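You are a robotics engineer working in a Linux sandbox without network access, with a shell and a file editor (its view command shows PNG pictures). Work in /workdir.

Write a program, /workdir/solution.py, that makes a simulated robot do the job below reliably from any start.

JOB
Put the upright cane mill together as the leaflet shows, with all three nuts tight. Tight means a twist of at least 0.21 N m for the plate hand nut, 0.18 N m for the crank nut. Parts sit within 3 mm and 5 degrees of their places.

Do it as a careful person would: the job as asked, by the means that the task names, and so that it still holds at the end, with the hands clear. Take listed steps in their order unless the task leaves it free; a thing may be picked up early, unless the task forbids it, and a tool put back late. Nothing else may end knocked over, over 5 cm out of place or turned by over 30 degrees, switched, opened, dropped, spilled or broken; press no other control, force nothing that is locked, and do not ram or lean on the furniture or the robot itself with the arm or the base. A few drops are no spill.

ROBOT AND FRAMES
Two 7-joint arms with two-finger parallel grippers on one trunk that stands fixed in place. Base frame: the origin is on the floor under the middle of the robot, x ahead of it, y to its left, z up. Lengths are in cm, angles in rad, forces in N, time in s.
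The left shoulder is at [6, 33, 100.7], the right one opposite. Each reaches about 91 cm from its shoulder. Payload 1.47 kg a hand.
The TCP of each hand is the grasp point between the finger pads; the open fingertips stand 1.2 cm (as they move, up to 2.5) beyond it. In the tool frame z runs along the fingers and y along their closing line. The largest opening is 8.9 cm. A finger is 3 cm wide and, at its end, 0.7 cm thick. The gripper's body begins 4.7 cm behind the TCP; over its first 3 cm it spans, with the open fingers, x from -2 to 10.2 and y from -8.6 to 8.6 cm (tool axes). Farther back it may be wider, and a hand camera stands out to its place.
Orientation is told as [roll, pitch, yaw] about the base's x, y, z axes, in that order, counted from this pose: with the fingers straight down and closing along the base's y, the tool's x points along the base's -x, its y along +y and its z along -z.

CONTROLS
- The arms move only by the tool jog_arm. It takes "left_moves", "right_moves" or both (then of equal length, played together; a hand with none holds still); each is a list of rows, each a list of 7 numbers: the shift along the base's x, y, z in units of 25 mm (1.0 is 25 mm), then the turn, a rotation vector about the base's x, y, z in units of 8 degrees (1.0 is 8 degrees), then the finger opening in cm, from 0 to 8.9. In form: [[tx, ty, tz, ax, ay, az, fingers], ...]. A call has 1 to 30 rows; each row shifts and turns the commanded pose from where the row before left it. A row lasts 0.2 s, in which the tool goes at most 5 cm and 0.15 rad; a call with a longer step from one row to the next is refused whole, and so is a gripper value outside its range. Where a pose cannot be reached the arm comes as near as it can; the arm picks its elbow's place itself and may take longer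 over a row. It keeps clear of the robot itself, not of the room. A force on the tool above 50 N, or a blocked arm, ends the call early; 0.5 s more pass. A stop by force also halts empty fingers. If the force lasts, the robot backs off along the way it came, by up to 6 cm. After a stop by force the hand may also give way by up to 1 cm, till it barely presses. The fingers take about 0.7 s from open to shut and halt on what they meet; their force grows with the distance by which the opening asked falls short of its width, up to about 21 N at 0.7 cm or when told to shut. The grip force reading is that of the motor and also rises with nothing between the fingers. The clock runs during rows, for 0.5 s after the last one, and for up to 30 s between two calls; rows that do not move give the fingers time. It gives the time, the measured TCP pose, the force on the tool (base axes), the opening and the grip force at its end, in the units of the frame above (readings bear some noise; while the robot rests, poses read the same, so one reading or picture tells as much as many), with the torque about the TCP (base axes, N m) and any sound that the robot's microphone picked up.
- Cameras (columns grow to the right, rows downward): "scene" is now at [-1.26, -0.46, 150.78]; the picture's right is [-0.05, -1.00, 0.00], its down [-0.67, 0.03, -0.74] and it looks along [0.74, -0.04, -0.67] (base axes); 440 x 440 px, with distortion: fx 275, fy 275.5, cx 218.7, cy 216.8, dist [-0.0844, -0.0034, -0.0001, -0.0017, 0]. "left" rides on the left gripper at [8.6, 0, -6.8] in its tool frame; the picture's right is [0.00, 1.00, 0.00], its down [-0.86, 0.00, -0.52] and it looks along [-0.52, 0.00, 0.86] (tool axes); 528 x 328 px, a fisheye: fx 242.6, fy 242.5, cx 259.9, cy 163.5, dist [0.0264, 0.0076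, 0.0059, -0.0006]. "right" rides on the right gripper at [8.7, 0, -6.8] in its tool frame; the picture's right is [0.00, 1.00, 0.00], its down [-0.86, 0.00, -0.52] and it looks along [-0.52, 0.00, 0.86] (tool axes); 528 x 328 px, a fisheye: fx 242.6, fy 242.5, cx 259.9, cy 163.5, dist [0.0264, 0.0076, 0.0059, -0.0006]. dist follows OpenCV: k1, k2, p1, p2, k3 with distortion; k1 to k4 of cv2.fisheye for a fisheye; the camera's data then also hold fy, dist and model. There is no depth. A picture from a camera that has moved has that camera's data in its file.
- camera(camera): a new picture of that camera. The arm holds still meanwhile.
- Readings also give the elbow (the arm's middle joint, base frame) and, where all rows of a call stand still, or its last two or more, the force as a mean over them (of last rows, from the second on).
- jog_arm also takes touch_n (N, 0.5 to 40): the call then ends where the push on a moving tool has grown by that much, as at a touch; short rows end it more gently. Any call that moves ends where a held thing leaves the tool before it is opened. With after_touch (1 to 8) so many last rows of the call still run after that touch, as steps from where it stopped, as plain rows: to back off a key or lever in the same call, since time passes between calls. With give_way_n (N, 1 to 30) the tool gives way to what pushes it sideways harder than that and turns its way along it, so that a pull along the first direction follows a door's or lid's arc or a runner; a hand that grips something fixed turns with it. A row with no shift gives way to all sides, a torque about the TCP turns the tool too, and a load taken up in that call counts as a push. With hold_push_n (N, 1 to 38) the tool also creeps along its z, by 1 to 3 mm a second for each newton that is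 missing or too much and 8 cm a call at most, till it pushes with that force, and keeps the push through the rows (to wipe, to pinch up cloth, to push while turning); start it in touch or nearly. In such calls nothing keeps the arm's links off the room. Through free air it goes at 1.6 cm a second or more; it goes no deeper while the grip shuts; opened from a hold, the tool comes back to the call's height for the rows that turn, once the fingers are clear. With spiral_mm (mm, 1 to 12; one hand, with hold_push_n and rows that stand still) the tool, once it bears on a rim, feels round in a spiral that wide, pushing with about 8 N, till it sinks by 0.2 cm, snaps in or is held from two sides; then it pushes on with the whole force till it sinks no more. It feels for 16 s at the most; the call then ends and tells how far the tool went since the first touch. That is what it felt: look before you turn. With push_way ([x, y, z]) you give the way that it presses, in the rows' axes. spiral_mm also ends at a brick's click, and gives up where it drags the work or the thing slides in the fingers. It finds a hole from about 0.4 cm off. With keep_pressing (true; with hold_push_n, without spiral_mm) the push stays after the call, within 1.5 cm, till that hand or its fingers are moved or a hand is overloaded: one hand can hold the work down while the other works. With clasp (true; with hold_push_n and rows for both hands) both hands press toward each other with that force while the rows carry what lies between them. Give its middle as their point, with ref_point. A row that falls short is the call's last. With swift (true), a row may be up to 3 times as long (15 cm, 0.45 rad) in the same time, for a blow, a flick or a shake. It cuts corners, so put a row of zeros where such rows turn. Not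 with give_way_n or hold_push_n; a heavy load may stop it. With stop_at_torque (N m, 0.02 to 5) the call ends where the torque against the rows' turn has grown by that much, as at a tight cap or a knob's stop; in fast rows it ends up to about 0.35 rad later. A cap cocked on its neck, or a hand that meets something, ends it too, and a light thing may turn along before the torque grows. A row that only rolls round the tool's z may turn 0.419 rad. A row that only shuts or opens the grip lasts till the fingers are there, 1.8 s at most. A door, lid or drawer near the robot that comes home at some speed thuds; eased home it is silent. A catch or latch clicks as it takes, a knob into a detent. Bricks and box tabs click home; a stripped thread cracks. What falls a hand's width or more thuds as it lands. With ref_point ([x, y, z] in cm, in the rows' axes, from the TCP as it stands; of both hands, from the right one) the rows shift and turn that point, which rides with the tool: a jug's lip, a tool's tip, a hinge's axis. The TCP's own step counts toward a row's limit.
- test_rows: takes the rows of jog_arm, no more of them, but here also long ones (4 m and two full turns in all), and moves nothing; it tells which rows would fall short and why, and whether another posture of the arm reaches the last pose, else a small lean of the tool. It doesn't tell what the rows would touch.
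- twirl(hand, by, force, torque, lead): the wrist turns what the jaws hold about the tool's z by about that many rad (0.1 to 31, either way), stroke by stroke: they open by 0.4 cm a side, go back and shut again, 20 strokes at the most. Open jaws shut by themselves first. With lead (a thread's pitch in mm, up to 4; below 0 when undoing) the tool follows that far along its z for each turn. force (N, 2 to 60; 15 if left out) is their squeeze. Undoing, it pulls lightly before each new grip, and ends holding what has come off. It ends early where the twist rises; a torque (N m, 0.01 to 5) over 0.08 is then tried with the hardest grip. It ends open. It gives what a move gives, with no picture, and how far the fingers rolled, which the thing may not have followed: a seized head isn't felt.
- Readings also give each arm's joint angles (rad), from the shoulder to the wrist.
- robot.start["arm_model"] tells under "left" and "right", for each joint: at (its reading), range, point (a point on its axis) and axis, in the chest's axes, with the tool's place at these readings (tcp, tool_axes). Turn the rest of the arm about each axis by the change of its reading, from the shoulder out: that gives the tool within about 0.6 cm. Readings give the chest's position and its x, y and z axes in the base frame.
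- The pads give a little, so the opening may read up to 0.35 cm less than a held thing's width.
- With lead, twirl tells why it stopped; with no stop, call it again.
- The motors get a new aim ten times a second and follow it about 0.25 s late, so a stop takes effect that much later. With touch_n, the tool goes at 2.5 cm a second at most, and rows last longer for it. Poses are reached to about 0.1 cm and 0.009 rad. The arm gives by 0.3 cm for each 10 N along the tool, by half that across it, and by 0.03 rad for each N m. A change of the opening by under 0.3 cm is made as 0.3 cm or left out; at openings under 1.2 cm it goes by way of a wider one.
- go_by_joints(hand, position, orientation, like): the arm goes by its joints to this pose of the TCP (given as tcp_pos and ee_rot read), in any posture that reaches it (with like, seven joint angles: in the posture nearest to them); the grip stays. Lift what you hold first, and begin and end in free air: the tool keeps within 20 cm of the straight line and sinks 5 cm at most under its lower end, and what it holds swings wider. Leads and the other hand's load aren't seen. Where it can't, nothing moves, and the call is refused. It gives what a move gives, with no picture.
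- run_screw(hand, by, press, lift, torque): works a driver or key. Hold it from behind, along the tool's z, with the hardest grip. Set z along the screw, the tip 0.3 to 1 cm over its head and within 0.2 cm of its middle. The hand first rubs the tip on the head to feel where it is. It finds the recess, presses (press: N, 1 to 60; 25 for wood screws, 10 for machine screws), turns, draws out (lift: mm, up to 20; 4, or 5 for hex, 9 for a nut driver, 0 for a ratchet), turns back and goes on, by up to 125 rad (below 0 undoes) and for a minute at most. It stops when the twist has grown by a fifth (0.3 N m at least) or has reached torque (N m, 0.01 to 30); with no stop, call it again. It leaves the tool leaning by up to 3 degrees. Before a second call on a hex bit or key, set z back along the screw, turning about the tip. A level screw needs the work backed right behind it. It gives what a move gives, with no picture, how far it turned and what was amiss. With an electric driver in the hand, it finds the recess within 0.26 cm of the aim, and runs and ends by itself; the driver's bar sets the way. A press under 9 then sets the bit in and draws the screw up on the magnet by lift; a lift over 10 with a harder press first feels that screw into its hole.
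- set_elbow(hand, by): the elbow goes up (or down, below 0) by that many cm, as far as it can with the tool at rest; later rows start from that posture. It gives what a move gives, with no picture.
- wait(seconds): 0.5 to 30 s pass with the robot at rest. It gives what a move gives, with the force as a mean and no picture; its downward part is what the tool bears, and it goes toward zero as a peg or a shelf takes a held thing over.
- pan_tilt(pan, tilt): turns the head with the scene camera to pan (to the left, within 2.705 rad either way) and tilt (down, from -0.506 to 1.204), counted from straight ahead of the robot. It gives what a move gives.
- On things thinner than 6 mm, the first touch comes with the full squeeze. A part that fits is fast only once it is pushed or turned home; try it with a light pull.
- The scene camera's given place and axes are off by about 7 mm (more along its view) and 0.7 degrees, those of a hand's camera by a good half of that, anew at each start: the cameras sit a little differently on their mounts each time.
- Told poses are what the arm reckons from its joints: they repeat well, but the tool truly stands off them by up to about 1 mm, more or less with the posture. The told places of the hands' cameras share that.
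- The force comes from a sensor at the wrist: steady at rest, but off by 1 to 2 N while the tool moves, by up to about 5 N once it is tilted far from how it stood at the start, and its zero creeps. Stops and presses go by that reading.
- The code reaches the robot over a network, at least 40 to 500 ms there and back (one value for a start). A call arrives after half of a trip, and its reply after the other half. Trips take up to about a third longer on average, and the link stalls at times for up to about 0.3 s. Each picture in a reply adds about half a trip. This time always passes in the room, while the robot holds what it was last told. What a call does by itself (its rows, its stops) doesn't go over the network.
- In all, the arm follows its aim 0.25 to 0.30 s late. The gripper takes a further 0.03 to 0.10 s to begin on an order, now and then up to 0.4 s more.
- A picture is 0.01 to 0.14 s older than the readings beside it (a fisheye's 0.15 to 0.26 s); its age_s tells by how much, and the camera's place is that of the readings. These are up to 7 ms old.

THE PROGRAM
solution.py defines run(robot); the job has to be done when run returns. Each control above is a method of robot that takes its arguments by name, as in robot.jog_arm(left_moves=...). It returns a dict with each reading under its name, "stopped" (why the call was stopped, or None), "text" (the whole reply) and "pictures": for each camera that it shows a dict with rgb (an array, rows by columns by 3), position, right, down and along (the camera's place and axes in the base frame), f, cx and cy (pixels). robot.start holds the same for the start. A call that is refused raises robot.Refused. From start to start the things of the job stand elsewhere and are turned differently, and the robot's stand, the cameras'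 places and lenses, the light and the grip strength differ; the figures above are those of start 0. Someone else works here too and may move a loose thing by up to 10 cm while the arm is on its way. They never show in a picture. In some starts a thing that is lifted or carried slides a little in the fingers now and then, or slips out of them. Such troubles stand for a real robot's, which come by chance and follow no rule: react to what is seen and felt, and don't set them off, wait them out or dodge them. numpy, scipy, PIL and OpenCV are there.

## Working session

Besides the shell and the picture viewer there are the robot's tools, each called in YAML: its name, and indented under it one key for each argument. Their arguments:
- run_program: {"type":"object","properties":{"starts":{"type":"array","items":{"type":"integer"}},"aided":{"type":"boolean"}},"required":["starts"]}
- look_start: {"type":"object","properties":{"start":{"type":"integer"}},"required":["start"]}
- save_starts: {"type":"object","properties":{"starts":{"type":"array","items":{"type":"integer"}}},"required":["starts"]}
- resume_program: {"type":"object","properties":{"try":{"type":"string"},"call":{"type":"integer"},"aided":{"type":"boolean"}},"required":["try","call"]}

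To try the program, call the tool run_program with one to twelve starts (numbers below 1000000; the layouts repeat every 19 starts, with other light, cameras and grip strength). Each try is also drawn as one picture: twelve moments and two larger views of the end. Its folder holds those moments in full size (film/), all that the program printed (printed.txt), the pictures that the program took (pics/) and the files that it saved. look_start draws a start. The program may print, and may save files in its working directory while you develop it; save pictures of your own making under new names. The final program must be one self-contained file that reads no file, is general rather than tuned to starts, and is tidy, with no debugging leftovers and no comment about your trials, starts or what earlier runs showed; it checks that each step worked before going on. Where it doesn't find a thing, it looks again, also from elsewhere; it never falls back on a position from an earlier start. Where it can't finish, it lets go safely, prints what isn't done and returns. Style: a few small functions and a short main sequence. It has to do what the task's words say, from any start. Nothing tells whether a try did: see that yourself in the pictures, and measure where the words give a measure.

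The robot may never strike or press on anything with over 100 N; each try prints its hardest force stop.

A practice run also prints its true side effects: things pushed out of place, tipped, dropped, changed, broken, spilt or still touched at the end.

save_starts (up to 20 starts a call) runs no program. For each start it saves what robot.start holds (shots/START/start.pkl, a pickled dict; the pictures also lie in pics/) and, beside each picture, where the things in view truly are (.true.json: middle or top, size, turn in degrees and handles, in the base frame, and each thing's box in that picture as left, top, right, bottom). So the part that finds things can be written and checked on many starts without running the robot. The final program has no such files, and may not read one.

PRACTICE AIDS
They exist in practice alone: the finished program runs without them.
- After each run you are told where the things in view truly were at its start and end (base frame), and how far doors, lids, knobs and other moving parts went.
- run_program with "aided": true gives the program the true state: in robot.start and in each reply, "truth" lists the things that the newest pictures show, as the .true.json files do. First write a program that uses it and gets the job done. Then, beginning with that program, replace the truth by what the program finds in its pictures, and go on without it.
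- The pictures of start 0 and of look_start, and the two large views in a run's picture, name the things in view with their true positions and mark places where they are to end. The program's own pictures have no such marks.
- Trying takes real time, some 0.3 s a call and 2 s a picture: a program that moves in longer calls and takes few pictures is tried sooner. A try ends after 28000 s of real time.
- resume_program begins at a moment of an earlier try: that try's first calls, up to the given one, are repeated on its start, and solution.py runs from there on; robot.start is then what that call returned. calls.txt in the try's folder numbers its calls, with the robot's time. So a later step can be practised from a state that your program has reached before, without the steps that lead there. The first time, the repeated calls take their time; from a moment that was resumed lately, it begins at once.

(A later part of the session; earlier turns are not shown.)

View /tmp/m.png

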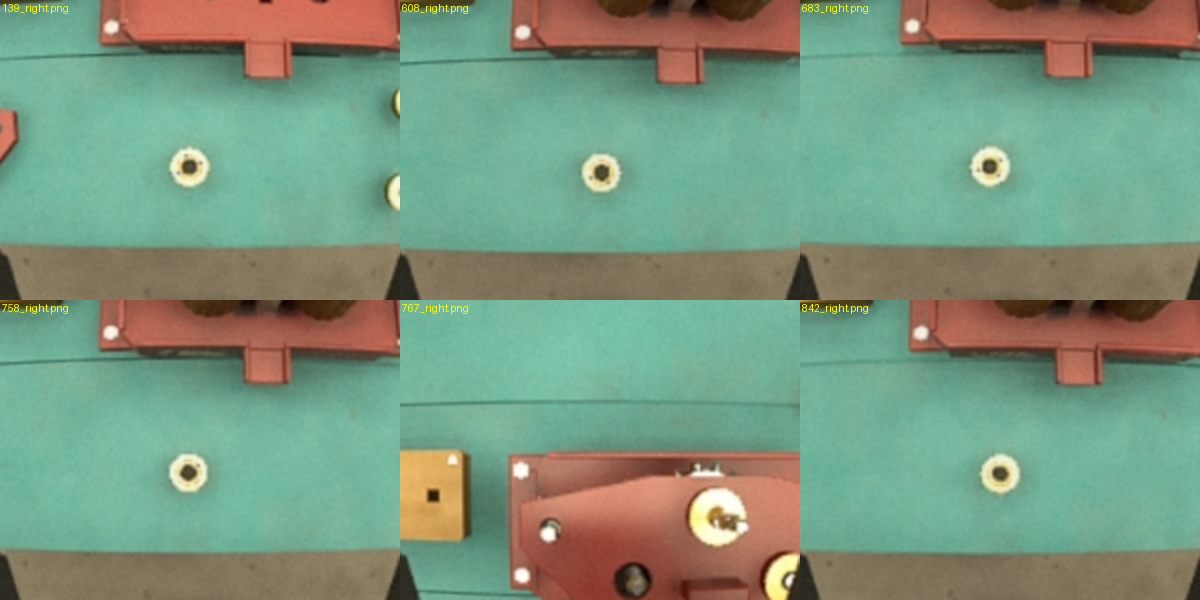

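```bash
cd /workdir && ls && ls runs | tail -20 && wc -l src/*.py
```

```text
__pycache__
build.sh
camlib.py
dev
drops.py
kin.py
lg.sh
lg2.sh
m.png
m2.png
mkres.py
mont.py
o.txt
pics
runs
shots
solution.py
src
start0
summ.py
tr.sh
027_start50
027_start52
027_start53
028_start44
029_start49
030_start29
031_start29
032_start29
033_start29
033_start37
033_start40
033_start41
033_start44
033_start50
033_start54
033_start55
033_start56
033_start57
033_start58
033_start59
   90 src/1_head.py
  263 src/2_vision.py
  223 src/3_hand.py
  312 src/4_handling.py
  255 src/5_steps.py
 1143 total
027 lessons: refusals were the parked other hand (park at +-42 now, 028 ok); far nut needs waypoint pulled in (over()); finger hid crank arm; bush can wedge after spiral (move back to nominal). 50 N stop in 027_49 crank-nut return stroke not reproduced (029), cause unknown.
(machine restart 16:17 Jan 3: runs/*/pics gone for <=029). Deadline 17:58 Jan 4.
030: crash in dev logger (print override), fixed
031: dev crank topple (exp_fallc, resume 027_start29@744): recovery gave up; analysing
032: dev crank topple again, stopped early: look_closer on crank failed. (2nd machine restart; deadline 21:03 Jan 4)
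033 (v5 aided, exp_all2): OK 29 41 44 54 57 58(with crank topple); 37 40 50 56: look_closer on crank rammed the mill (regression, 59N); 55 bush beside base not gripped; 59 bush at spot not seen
```

```bash
cd /workdir && cat src/1_head.py src/2_vision.py
```

```text
"""Assemble the upright cane mill in the leaflet's order.

Lengths are in cm and angles in degrees. A place is [x, y, z, yaw] in the base frame.
"""
import itertools
from collections import namedtuple
from contextlib import suppress
from functools import cache, cached_property, partial

import cv2
import numpy as np
from scipy.ndimage import maximum_filter, median_filter
from scipy.optimize import least_squares
from scipy.spatial.transform import Rotation

# The mill, counted from the mouth of the driving roller's socket; x points away from the spout.
SOCKETS = np.array([[0, 0, 0], [-3.214, -3.83, 0], [-3.214, 3.83, 0]])
STUDS = np.array([[-0.6, 7.82, 0], [-0.6, -7.82, 0]])
GUIDE_SOCKET, SPOUT = np.array([-3.9, 0, 0]), np.array([-8, 0, 0])
BASE_HEIGHT, PLATE_TOP, JOURNAL_TOP, STUD_TOP, CRANK_TOP, SHAFT_TOP = 3.4, 9.0, 10.1, 10.6, 12.6, 13.8
LEDGES = -BASE_HEIGHT, -1.1, 0.0, 7.5, PLATE_TOP  # what a part can fall on: table, rack, base, gears, plate
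RIB, KNOB, TOOTH = np.array([-3.5, 0, 0]), np.array([7.6, 0, 4.2]), 360 / 14

# A part is located by its upper face, height above its foot. It is held at hold above its foot, across its width.
Part = namedtuple("Part", "name number material height hold width tilt bore")
BUSH = Part("bush", 6, "brass", 2.2, 1.6, 2.64, 10, 0.5)
SLEEVE = Part("spacer sleeve", 2, "black", 8.0, 6.2, 2.2, 20, 0.445)
HAND_NUT = Part("plate hand nut", 2, "black", 1.9, 1.0, 3.0, 20, 0.41)
CRANK_NUT = Part("crank nut", 1, "brass", 1.7, 1.05, 2.66, 20, 0.31)
GUIDE = Part("cane guide", 1, "steel", 7.8, 5.4, 1.35, 14, None)
ROLLER = Part("roller", 3, "wood", 8.5, 9.3, 1.0, 20, None)
PLATE = Part("top plate", 1, "red", 1.0, 1.75, 1.0, 20, None)
CRANK = Part("crank", 1, "steel", 1.2, 0.7, 2.4, 20, None)
RINGS = BUSH, SLEEVE, HAND_NUT, CRANK_NUT
TIGHT = {HAND_NUT: 0.21, CRANK_NUT: 0.18}

# A fallen part: the slope of its axis, and its sections (from, to, radius, material) counted from where it is held.
Lying = namedtuple("Lying", "slope sections")
LYING = {BUSH: Lying(18, [(-0.7, 0.7, 1.28, "brass"), (-1.7, -0.7, 0.85, "brass")]),
         SLEEVE: Lying(0, [(-4, 4, 1.1, "black")]),
         HAND_NUT: Lying(20, [(-0.6, 0.6, 1.42, "black"), (-1.3, -0.6, 0.7, "black")]),
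         CRANK_NUT: Lying(20, [(-0.6, 0.6, 1.3, "brass"), (-1.2, -0.6, 0.62, "brass")]),
         GUIDE: Lying(0, [(-3.4, 2.8, 0.72, "steel"), (-5, -3.4, 0.45, "steel")]),
         CRANK: Lying(0, [(-1.9, 1.9, 1.1, "wood"), (-3.4, -2.2, 1.1, "steel")]),
         ROLLER: Lying(4, [(-3.1, 2.9, 2.2, "wood"), (2.9, 3.7, 2.4, "steel"), (3.7, 6.2, 0.4, "steel"),
                           (-4.9, -3.1, 0.4, "steel")])}

# A step of the leaflet; seat is where the part's foot belongs, in the mill's axes.
Step = namedtuple("Step", "hand verb part seat do")

UP = np.array([0.0, 0.0, 1.0])
FINGERTIP = np.array([0.0, 0.0, 2.45])
WIDE, ABOVE, ACROSS, ASLANT = 8.9, 20.0, 24.0, 14.5
STROKE, KNOB_HELD_AT, LAID_AT = (95, -35), 85, -160


class Trouble(Exception):
    """A step did not work."""


def turn(degrees, axis="z"):
    return Rotation.from_euler(axis, degrees, degrees=True).as_matrix()


def attitude(heading, tilt):
    """Tool axes with the camera on the side of the heading and the fingers leaning that way."""
    return turn(heading + 180) @ turn(tilt, "y") @ np.diag([-1.0, 1.0, -1.0])


def on(place, offset):
    """Points given in a thing's own axes, in the base frame."""
    return place[:3] + np.asarray(offset, float) @ turn(place[3]).T


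def bearing(vector):
    return np.degrees(np.arctan2(vector[1], vector[0]))


def wrap(angle, period=360):
    return (angle + period / 2) % period - period / 2


def sin(degrees):
    return np.sin(np.radians(degrees))


def apart(a, b):
    return np.linalg.norm(np.asarray(a)[..., :2] - np.asarray(b)[..., :2], axis=-1)


# ---------------------------------------------------------------- seeing

class View:
    """A hand camera's picture; mount is the camera's shift and turn from its told pose."""

    def __init__(self, picture, mount):
        self.picture, self.rgb = picture, picture["rgb"].astype(np.float32)
        self.mounted(mount)

    def mounted(self, mount):
        told = Rotation.from_matrix(np.column_stack([self.picture[k] for k in ("right", "down", "along")]))
        self.eye = self.picture["position"] + told.apply(mount[:3])
        self.axes = (told * Rotation.from_rotvec(mount[3:])).as_matrix()
        return self

    def pixel(self, points):
        p = self.picture
        q = (np.asarray(points, float) - self.eye) @ self.axes
        off = np.hypot(q[..., 0], q[..., 1]) + 1e-12
        angle = np.arctan2(off, q[..., 2])
        bent = angle * np.polyval([*p["dist"][::-1], 1], angle ** 2)
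        return q[..., :2] * (bent / off)[..., None] * [p["f"], p["fy"]] + [p["cx"], p["cy"]]

    def sample(self, image, points):
        uv = self.pixel(points).astype(np.float32)
        values = cv2.remap(image, uv if uv.ndim == 3 else uv.reshape(1, -1, 2), None, cv2.INTER_CUBIC)
        return values.reshape(uv.shape[:-1] + image.shape[2:])

    def colour(self, points):
        return self.sample(self.rgb, points).clip(0, 255)

    def shows(self, material, points):
        return self.sample(self.materials[material], points).clip(0, 1)

    @cached_property
    def materials(self):
        """Masks of what the parts are made of, within the green table top."""
        rgb = cv2.GaussianBlur(self.rgb, (0, 0), 0.6)
        red, green, blue = np.moveaxis(rgb, -1, 0)
        table = (green > 1.25 * red + 2) & (blue > 1.1 * red)
        light = green / np.median(np.append(green[table], 100))
        grey = ~table & (rgb.min(-1) > 0.7 * rgb.max(-1) - 4)
        warm = (blue < 0.65 * green) & (red > 0.55 * green)
        top = cv2.morphologyEx(np.uint8(table & (light > 0.7)), cv2.MORPH_OPEN, np.ones((5, 5)))
        if top.any():
            cv2.fillConvexPoly(top, cv2.convexHull(cv2.findNonZero(top)), 1)
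        masks = {"brass": warm | (red > 245) & (blue < 235), "wood": warm & (red > 1.4 * green), "red": is_red(rgb),
                 "black": grey & (light < 0.85), "steel": grey & (light > 0.72)}
        return {name: np.float32(mask * top) for name, mask in masks.items()}

    def at_height(self, point, z):
        """Where the line of sight through a point meets a level."""
        ray = point[:3] - self.eye
        return self.eye + ray * (z - self.eye[2]) / ray[2]


def circle(radius, centres=((0, 0, 0),), hole=True, count=48):
    """An outline: edge points and, for each, the way to its brighter side."""
    angles = np.arange(count) * 2 * np.pi / count
    out = np.column_stack([np.cos(angles), np.sin(angles), 0 * angles])
    return np.hstack([[c + radius * out, out if hole else -out] for c in centres])


def polygon(corners, hole=False):
    """The outline of a polygon whose corners run anticlockwise."""
    corners = np.array([[*c, 0] for c in corners], float)
    edges = []
    for a, b in zip(corners, np.roll(corners, -1, 0)):
        length = np.linalg.norm(b - a)
        inward = np.cross(UP, b - a) / length
        edges += [(a + s * (b - a), -inward if hole else inward) for s in np.linspace(0.2, 0.8, 4 + int(3 * length))]
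    return np.array(edges).transpose(1, 0, 2)


CASTING = circle(0.95, SOCKETS)
GEAR = circle(2.17, hole=False, count=84)
GUIDE_TOP = polygon([(-0.67, -0.65), (0.42, -0.65), (0.78, 0), (0.42, 0.65), (-0.67, 0.65)])
CRANK_ARM = polygon([(0, -1.22), (6, -0.95), (6, 0.95), (0, 1.22)])
CRANK_ARM = CRANK_ARM[:, abs(CRANK_ARM[1, :, 1]) > 0.5]
CRANK_HOLE = polygon([(-0.43, -0.43), (0.43, -0.43), (0.43, 0.43), (-0.43, 0.43)], hole=True)
OUTLINES = {PLATE: CASTING, ROLLER: GEAR, GUIDE: GUIDE_TOP, CRANK: np.hstack([CRANK_ARM, CRANK_HOLE, CRANK_HOLE])}

Fit = namedtuple("Fit", "place swell quality")


def edge_offsets(view, points, normals, reach, any_edge=False):
    """How far along each normal the edge lies, and whether there is a clear one."""
    steps = np.arange(-reach, reach + 0.01, 0.02)
    light = (view.colour(points[:, None] + normals[:, None] * steps[:, None]) / 255) ** 2
    slope = cv2.GaussianBlur(np.diff(light, axis=1), (9, 1), 2)
    slope = np.linalg.norm(slope if any_edge else slope.clip(0), axis=2)
    peak = slope.max(1)
    weight = np.clip(slope - 0.6 * peak[:, None], 0, None)
    offsets = weight @ (steps[:-1] + 0.01) / (weight.sum(1) + 1e-12)
    clear = (peak > 0.12 * np.percentile(peak, 75)) & (peak > 0.012 * light.max((1, 2)) + 1e-4)
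    return offsets, clear & (abs(offsets) < 0.85 * reach)


def fit(view, outline, place, reach=0.35):
    """Slide and turn a level outline onto the edges in the picture."""
    place, swell = np.array([*place, 0.0][:4], float), 0.0
    for span in (reach, min(reach, 0.28), min(reach, 0.22)):
        arms, normals = outline @ turn(place[3]).T
        offsets, clear = edge_offsets(view, place[:3] + arms + swell * normals, normals, span)
        model = np.column_stack([normals[:, :2], np.cross(arms, normals)[:, 2], np.ones(len(arms))])
        weight = clear * 1.0
        for scale in (0.3, 0.15, 0.08, 0.05, 0.04, 0.04):
            step = np.linalg.lstsq(model * weight[:, None], offsets * weight, rcond=1e-3)[0]
            miss = offsets - model @ step
            weight = clear / (1 + (miss / scale) ** 2)
        place += [step[0], step[1], 0, np.degrees(step[2])]
        swell += step[3]
    return Fit(place, swell, np.mean(clear & (abs(miss) < 0.06)))


def level_grid(centre, half):
    steps = np.arange(-round(10 * half), round(10 * half) + 1) / 10
    return np.stack(np.meshgrid(steps, steps, [0.0], indexing="ij"), -1)[:, :, 0] + centre[:3]


def peaks(grid, score, least):
    """The points of a grid where a score peaks; best first."""
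    found = (score == maximum_filter(score, 15)) & (score > least)
    return grid[found][np.argsort(-score[found])][:60]


def spots(view, centre, half, core, rim):
    """Points on a level that are darker than all round at the distance rim."""
    grid = level_grid(centre, half)
    image = np.log(view.colour(grid)[..., 0] + 15)
    smooth = cv2.GaussianBlur(image, (0, 0), 1.2)
    around = [np.roll(smooth, np.rint(10 * p[:2]).astype(int), (0, 1)) for p in circle(rim, count=12)[0]]
    return peaks(grid, np.sort(around, axis=0)[1] - cv2.GaussianBlur(image, (0, 0), 4 * core), 0.18)


def is_red(rgb):
    return (rgb[..., 0] > 1.25 * rgb[..., 1]) & (rgb[..., 0] - rgb[..., 1] > 2 * (rgb[..., 1] - rgb[..., 2]))


def colour_round(view, centre, radius):
    return np.median(view.colour(centre[:3] + circle(radius)[0]), axis=0)


def rim_seen(view, radius, centre, slack, hole=False):
    """The share of a rim, on the side where no flank shows, that lies where it should."""
    points, normals = circle(radius, [centre[:3]], not hole)
    far = np.argsort(normals @ (view.eye - centre[:3]))[:24]
    offsets, clear = edge_offsets(view, points[far], normals[far], 0.45, any_edge=True)
    return np.mean(clear & (abs(offsets) < slack))


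def ring_at(view, ring, point):
    """The fit of a ring's bore near a point, if bore and rim are both as wide as they should be."""
    bore = fit(view, circle(ring.bore), point)
    if bore.quality > 0.6 and abs(bore.swell) < 0.12 and rim_seen(view, ring.width / 2, bore.place, 0.17) > 0.6:
        return bore
    return None


def ring_near(view, ring, point):
    bores = (ring_at(view, ring, spot) for spot in spots(view, point, 2.5, 0.4, 0.85) if apart(spot, point) < 1.2)
    return next(filter(None, bores), None)


def find_rings(view, centre, half):
    """Bushes, sleeves and nuts that stand on the table round a point of it, as (part, place)."""
    found = []
    for level, flank, rings in (2, 0.1, (BUSH, CRANK_NUT, HAND_NUT)), (8, 0.25, (SLEEVE,)):
        for point in spots(view, centre + level * UP, half, 0.4, 0.85):
            red, green, blue = face = colour_round(view, point, 0.85)
            alike = np.linalg.norm(view.colour(point + circle(2.1)[0]) - face, axis=1) < 12 + 0.17 * red
            if alike.mean() > flank or not 0.6 * red < green < 1.25 * red:
                continue
            brass = red > 175 or blue < 0.6 * red
            bores = {ring: ring_at(view, ring, view.at_height(point, centre[2] + ring.height))
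                     for ring in rings if brass == (ring in (BUSH, CRANK_NUT))}
            found += [(abs(bore.swell), ring, bore.place) for ring, bore in bores.items() if bore]
    kept = []
    for _, ring, place in sorted(found, key=lambda guess: guess[0]):
        if all(apart(view.at_height(place, other[2]), other) > 1 for _, other in kept):
            kept.append((ring, place))
    return kept


def find_casting(view, z, base):
    """The base or the top plate, by its three sockets; their spacing tells its height."""
    found = spots(view, np.array([*view.eye[:2], z]), 32, 0.9, 1.45)
    found = [fit(view, circle(0.95), p, 0.5) for p in found if is_red(colour_round(view, p, 1.45))]
    found = [complex(*f.place[:2]) for f in found if f.quality > 0.6 and abs(f.swell) < 0.25]
    pattern = SOCKETS[:, 0] + 1j * SOCKETS[:, 1]
    for trio in itertools.permutations(found, 3):
        scale, origin = np.polyfit(pattern, trio, 1)
        if not 0.75 < abs(scale) < 1.3 or abs(scale * pattern + origin - trio).max() > 0.2:
            continue
        rear = view.eye + (np.array([origin.real, origin.imag, z]) - view.eye) / abs(scale)
        place = np.array([*rear, np.degrees(np.angle(scale))])
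        corners = view.colour(on(place, [[-5, 8, 0], [-5, -8, 0], [-6.3, 3, 0], [-6.3, -3, 0]]))
        if (is_red(corners).sum() >= 3) == base:
            return place
    return None


def crank_at(view, point, outline, least):
    """The place of the crank whose hole is near a point, if it is there."""
    arms = {yaw: view.colour(on([*point[:3], yaw], CRANK_ARM[0] * 0.7)) for yaw in range(-180, 180, 4)}
    yaw = max(arms, key=lambda yaw: arms[yaw].min(1).mean())
    crank = fit(view, outline, [*point[:3], yaw])
    steel = arms[yaw].min(1) > 0.7 * arms[yaw].max(1) + 10
    return crank.place if crank.quality > least and abs(crank.swell) < 0.2 and steel.mean() > 0.6 else None


def find_crank(view, centre, half):
    """The crank on the table round a point of it, as a list of one (part, place) or none."""
    holes = spots(view, centre + CRANK.height * UP, half, 0.4, 0.85)
    found = (crank_at(view, hole, OUTLINES[CRANK], 0.7) for hole in holes)
    return [(CRANK, place) for place in found if place is not None][:1]


def find_steel(view, part, centre, half):
    """Rollers, by their gears, or the guide, by its top, on the level of a point."""
    core, yaws, least = (2.2, [0], 0.4) if part is ROLLER else (0.7, range(-180, 180, 30), 0.86)
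    grid = level_grid(centre, half)
    rgb = view.colour(grid)
    steel = (2 * rgb.min(2) - rgb.max(2)).clip(0)
    radii = apart(level_grid(UP, 3), UP)
    inside, outside = radii < core, abs(radii - core - 0.4) < 0.4
    score = cv2.filter2D(steel, -1, inside / inside.sum() - outside / outside.sum())
    found = [max((fit(view, OUTLINES[part], [*p, yaw]) for yaw in yaws), key=lambda f: f.quality)
             for p in peaks(grid, score, 35)[:16]]
    return [f.place for f in found if f.quality > least and abs(f.swell) < 0.12]


def tooth_yaw(view, gear):
    """The direction of one of a gear's teeth."""
    points, out = circle(2.42, [gear[:3]], count=168)
    rgb = view.colour(points)
    teeth = np.linalg.norm(rgb - median_filter(rgb, (13, 1), mode="wrap"), axis=1)
    return np.degrees(np.angle(teeth @ (out[:, 0] + 1j * out[:, 1]) ** 14)) / 14


@cache
def silhouette(part, yaw):
    """Weights for the sections of a lying part, and for a margin round them."""
    sections = LYING[part].sections
    size = max(max(-low, high, radius) for low, high, radius, _ in sections) + 1
    along, across, _ = np.moveaxis(level_grid(0 * UP, size) @ turn(yaw), -1, 0)
    blocks = np.float32([(low < along) & (along <= high) & (abs(across) < radius + 0.1)
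                         for low, high, radius, _ in sections])
    margin = cv2.dilate(blocks.sum(0), cv2.getStructuringElement(cv2.MORPH_ELLIPSE, (11, 11))) - blocks.sum(0)
    return blocks / blocks.sum(), margin / margin.sum()


def find_fallen(views, part, centre, half):
    """Where a part may lie on its side round a point of the ground, as (score, place); yaw is toward its top."""
    sections, scores = LYING[part].sections, []
    grid = level_grid(centre + sections[0][2] * UP, half)
    masks = [np.mean([view.shows(section[3], grid) for view in views], axis=0) for section in sections]
    for yaw in range(0, 360, 6):
        blocks, margin = silhouette(part, yaw)
        scores.append(sum(cv2.filter2D(mask, -1, block) for mask, block in zip(masks, blocks))
                      - cv2.filter2D(masks[0], -1, margin))
    scored = np.dstack([grid, 6 * np.argmax(scores, axis=0), np.max(scores, axis=0)])
    return [(found[4], found[:4]) for found in peaks(scored, scored[..., 4], 0.6 if len(views) == 1 else 0.3)]
```

```bash
cd /workdir && cat src/3_hand.py
```

```text
# ---------------------------------------------------------------- moving

class Hand:
    """One arm, steered by a point that rides with the tool: the fingertips or a held part's foot."""

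    def __init__(self, robot, name, fitted):
        self.robot, self.name, self.reply, self.fitted = robot, name, robot.start, fitted
        self.side = 1 if name == "left" else -1
        self.mount, self.base, self.mishaps = np.zeros(6), None, 0
        self.rider, self.opening, self.taken_from = FINGERTIP, WIDE, None
        self.aim, self.heading, self.tilt = self.pose(), 180.0, 0.0

    def read(self, key):
        return np.array(self.reply[f"{self.name}_{key}"], float)

    def pose(self):
        return self.read("tcp_pos"), Rotation.from_euler("xyz", self.read("ee_rot")).as_matrix() @ attitude(180, 0)

    def point(self, pose=None):
        tcp, axes = pose or self.pose()
        return tcp + axes @ self.rider

    def steer_by(self, point):
        tcp, axes = self.pose()
        self.rider = (point[:3] - tcp) @ axes

    def mill(self, offset, z=0.0):
        """A point given in the mill's axes, as this arm reckons it."""
        return on(self.base, offset) + z * UP

    def table(self, point):
        return np.array([*point[:2], self.base[2] - BASE_HEIGHT])

    def follow(self, share):
        """Rows count from the commanded pose, which is not told: draw its estimate toward the measured one."""
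        (aim, aim_axes), (tcp, axes) = self.aim, self.pose()
        twist = Rotation.from_matrix(axes @ aim_axes.T).as_rotvec()
        self.aim = aim + share * (tcp - aim), Rotation.from_rotvec(share * twist).as_matrix() @ aim_axes
        if np.linalg.norm(twist) > 0.06:
            self.heading, self.tilt = wrap(bearing(axes[:, 1]) + 90), np.degrees(np.arcsin(axes[2, 0]))

    def jog(self, rows, **options):
        """Play rows; tells why they were cut short, if so."""
        for first in range(0, len(rows), 30):
            chunk = [[*map(float, row), float(self.opening)] for row in rows[first:first + 30]]
            self.reply = self.robot.jog_arm(**{f"{self.name}_moves": chunk}, **options)
            if self.reply["stopped"]:
                break
        if self.reply["stopped"] or "hold_push_n" in options:
            self.follow(1)
        return self.reply["stopped"]

    def move(self, point, heading=None, tilt=None, step=3.0, swing=8.0, **options):
        """Take the steered point straight to a place while the tool turns about it."""
        start = np.array([*self.point(self.aim), self.heading, self.tilt])
        goal = np.array([*point[:3], self.heading if heading is None else heading, self.tilt if tilt is None else tilt])
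        count = int(max(np.linalg.norm((goal - start)[:3]) / step, np.linalg.norm((goal - start)[3:]) / swing)) + 1
        rows = []
        for stage in np.linspace(start, goal, count + 1):
            axes = attitude(*stage[3:])
            tcp = stage[:3] - axes @ self.rider
            twist = Rotation.from_matrix(axes @ self.aim[1].T).as_rotvec(degrees=True)
            pieces = int(np.linalg.norm(twist) / 8.3) + 1
            rows += [np.append((tcp - self.aim[0]) / 2.5, twist / 8) / pieces] * pieces
            self.aim, (self.heading, self.tilt) = (tcp, axes), stage[3:]
        return self.jog([*rows, np.zeros(6)], **options)

    def go(self, point, heading=None, tilt=None, **options):
        """A move through free air."""
        for _ in range(3):
            if self.move(point, heading, tilt, **options):
                raise Trouble(self.reply["stopped"])
            if np.linalg.norm(self.point() - point[:3]) < 0.3:
                return self.follow(0.1)
            self.follow(1)
        raise Trouble(f"the {self.name} hand falls short of its aim")

    def rise(self, z, **options):
        point = self.point(self.aim)
        if point[2] < z - 0.2:
            self.go([*point[:2], z], **options)

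    def lower(self, point):
        """Go gently to a point, or as far as a touch."""
        return self.move(point, step=0.15, touch_n=3)

    def swing(self, point, heading, tilt):
        """Go by the joints. The told poses hold only while the arm keeps to one kind of posture."""
        axes = attitude(heading, tilt)
        self.aim, self.heading, self.tilt = (point[:3] - axes @ self.rider, axes), heading, tilt
        try:
            self.reply = self.robot.go_by_joints(
                hand=self.name, position=self.aim[0].tolist(),
                orientation=Rotation.from_matrix(axes @ attitude(180, 0)).as_euler("xyz").tolist(),
                like=[0.2, 0.4, 0, 1.7, 0, 0.8, float(0.3 + self.side * np.radians(heading))])
        finally:
            arrived = np.linalg.norm(self.point() - point[:3]) < 1
            self.follow(0.3 if arrived else 1)
        if self.reply["stopped"] or not arrived:
            raise Trouble(self.reply["stopped"] or f"the {self.name} hand falls short of its aim")

    def get_clear(self):
        """Rise to a level above the mill, or as near to it as the arm reaches."""
        point = self.point(self.aim)
        if point[2] < self.base[2] + ABOVE - 0.5 and self.move([*point[:2], self.base[2] + ABOVE]):
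            raise Trouble(self.reply["stopped"])

    def beyond(self, tips, heading, tilt):
        """By how much a pose lies beyond the arm's reach."""
        along = attitude(heading, tilt)[:, 2]
        wrist = tips[:3] - 27.15 * along - [6, 33 * self.side, 100.7]
        return np.hypot(wrist @ along, np.linalg.norm(np.cross(wrist, along)) - 7.6) - 63.5

    def over(self, point, heading, tilt):
        """The point in reach on the level above the mill that is nearest to being over a point."""
        point = np.array([*point[:2], self.base[2] + ABOVE])
        short = self.beyond(point + attitude(heading, tilt) @ (FINGERTIP - self.rider), heading, tilt)
        return point - [1.3 * max(0, short), 0, 0]

    def travel(self, point, heading, tilt, wary=False):
        """Go to a point by way of the level above the mill; wary, it comes down feeling for a touch."""
        self.get_clear()
        self.swing(self.over(point, heading, tilt), heading, tilt)
        self.go(point, **({"step": 1, "touch_n": 6} if wary else {}))

    def park(self):
        self.travel(self.mill([-16, 42 * self.side, ABOVE]), 0, 31)

    def grip(self, opening):
        self.opening = opening
        self.jog(np.zeros((3, 6)))
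        return float(self.read("width"))

    def release(self, gap=0.9):
        self.grip(min(WIDE, float(self.read("width")) + gap))
        self.rider, self.taken_from = FINGERTIP, None

    def look(self):
        return View(self.robot.camera(camera=self.name)["pictures"][self.name], self.mount)

    def look_down(self, point):
        """A picture from high above a point, or from as near as its reach and the other hand allow."""
        self.get_clear()
        self.opening, aside = WIDE, max(-ACROSS, (point[1] - self.base[1]) * self.side)
        self.travel(self.over([point[0] - 2.7, self.base[1] + aside * self.side], 0, 31), 0, 31)
        return self.look()


def find_base(hand):
    for x, y in (55, -5), (60, -15), (60, 5), (48, -10):
        hand.swing([x, y, 98], 0, 31)
        base = find_casting(hand.look(), 77, True)
        if base is not None:
            return base
    raise Trouble("the mill's base is not to be seen")


def calibrate(hand, base):
    """Find how the camera sits on the hand, and where the base is, from views all round it and from a touch."""
    sights, hand.base = [], base
    hand.swing(hand.mill([-5, 0, ABOVE]), 0, 31)
    for x, y, heading, tilt in [(-5, 0, 0, 45), (-3, 10, 0, 20), (-3, -7, 0, 20), (-7, 0, 50, 20), (-9, 0, -10, 5),
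                                (-3, 3, -70, 20), (-5, 4, -120, 10), (-7, 0, -160, -25)]:
        hand.go(on(base, [x, y * hand.side, STUD_TOP + 3]), heading * hand.side, tilt)
        view = hand.look()
        seen = find_casting(view, base[2], True)
        for socket in SOCKETS if seen is not None else []:
            hole = fit(view, circle(0.94), on(seen, socket))
            if hole.quality > 0.8:
                sights.append((view, socket, view.pixel(hole.place[:3])))

    def misses(guess, felt):
        seen = [view.mounted(guess[4:]).pixel(on(guess[:4], socket)) - pixel for view, socket, pixel in sights]
        return np.concatenate([*seen, guess[4:7] * 0.4, guess[7:] * 25, 10 * (guess[2] - np.array(felt))])

    solve = partial(least_squares, misses, [*base, *hand.mount], loss="soft_l1", f_scale=0.4, x_scale="jac")
    best = solve(args=[[]])
    if len(sights) < 15 or np.std(best.fun) > 0.8:
        raise Trouble(f"the {hand.name} camera could not be calibrated on the base")
    hand.base, hand.opening = best.x[:4], 2.7
    hand.travel(hand.mill(1.7 * UP), 0, 20)
    if not hand.lower(hand.mill(-0.7 * UP)):
        raise Trouble("the base is not felt where it was seen")
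    hand.base, hand.mount = np.split(solve(args=[[hand.point()[2] - 1.5 * sin(20)]]).x, [4])
    log("cal", best.x, np.std(best.fun), hand.point()[2] - 1.5 * sin(20), [*hand.base.round(4).tolist(), *hand.mount.round(5).tolist()])


def get_ready(left, right):
    """Find the mill, and calibrate each hand on it."""
    for hand in right, left:
        hand.swing([52, 40 * hand.side, 100], 0, 31)
    base = find_base(right)
    for hand in right, left:
        try:
            calibrate(hand, base)
        except Trouble:
            hand.get_clear()
            calibrate(hand, find_base(hand))
        hand.park()


def posts(hand, things):
    """Points on the sides of the mill and of the loose things, which the gripper has to miss."""
    shapes = {ROLLER: [(0 * UP, 2.8), (6.3 * UP, 0.6)],
              CRANK: [(0 * UP, 1.2), ([3.5, 0, 0], 1.2), (KNOB, 1.2)],
              PLATE: [([-1.5, y, 0], 3) for y in (-6.5, 0, 6.5)] + [(RIB + 2 * UP, 1.4)]}
    rounds = [(hand.mill(stud, STUD_TOP), 0.5) for stud in STUDS] + [(hand.mill(SPOUT), 1.7)]
    rounds += [(hand.mill([x, y, 0]), 1.3) for x in (-5.4, -1.5, 2.2) for y in (-8.8, -4.4, 0, 4.4, 8.8)]
    for part, place in things + hand.fitted:
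        rounds += [(on(place, top), radius) for top, radius in shapes.get(part, [(0 * UP, part.width / 2)])]
    return np.vstack([circle(radius, [top - depth * UP for depth in np.arange(0, top[2] - hand.table(top)[2])],
                             count=12)[0] for top, radius in rounds])


def clearance(tips, heading, tilt, opening, points):
    """The least gap between the points and the fingers, their links, the gripper's body and the camera."""
    x, y, z = ((points - tips) @ attitude(heading, tilt)).T
    half = opening / 2
    blocks = [(-1.5, 1.5, half + 0.7, 0), (-1.5, 1.5, half + 1.35, 1), (-1, 1, half + 3.2, 4.8), (-1, 1, half + 5, 6.2),
              (-3, 3, 5.3, 7), (0, 11, 1.3, 9), (-5.9, 0, 1.7, 10.8)]
    return min(np.max([back - x, x - front, abs(y) - side, z + low], axis=0).min() for back, front, side, low in blocks)
```

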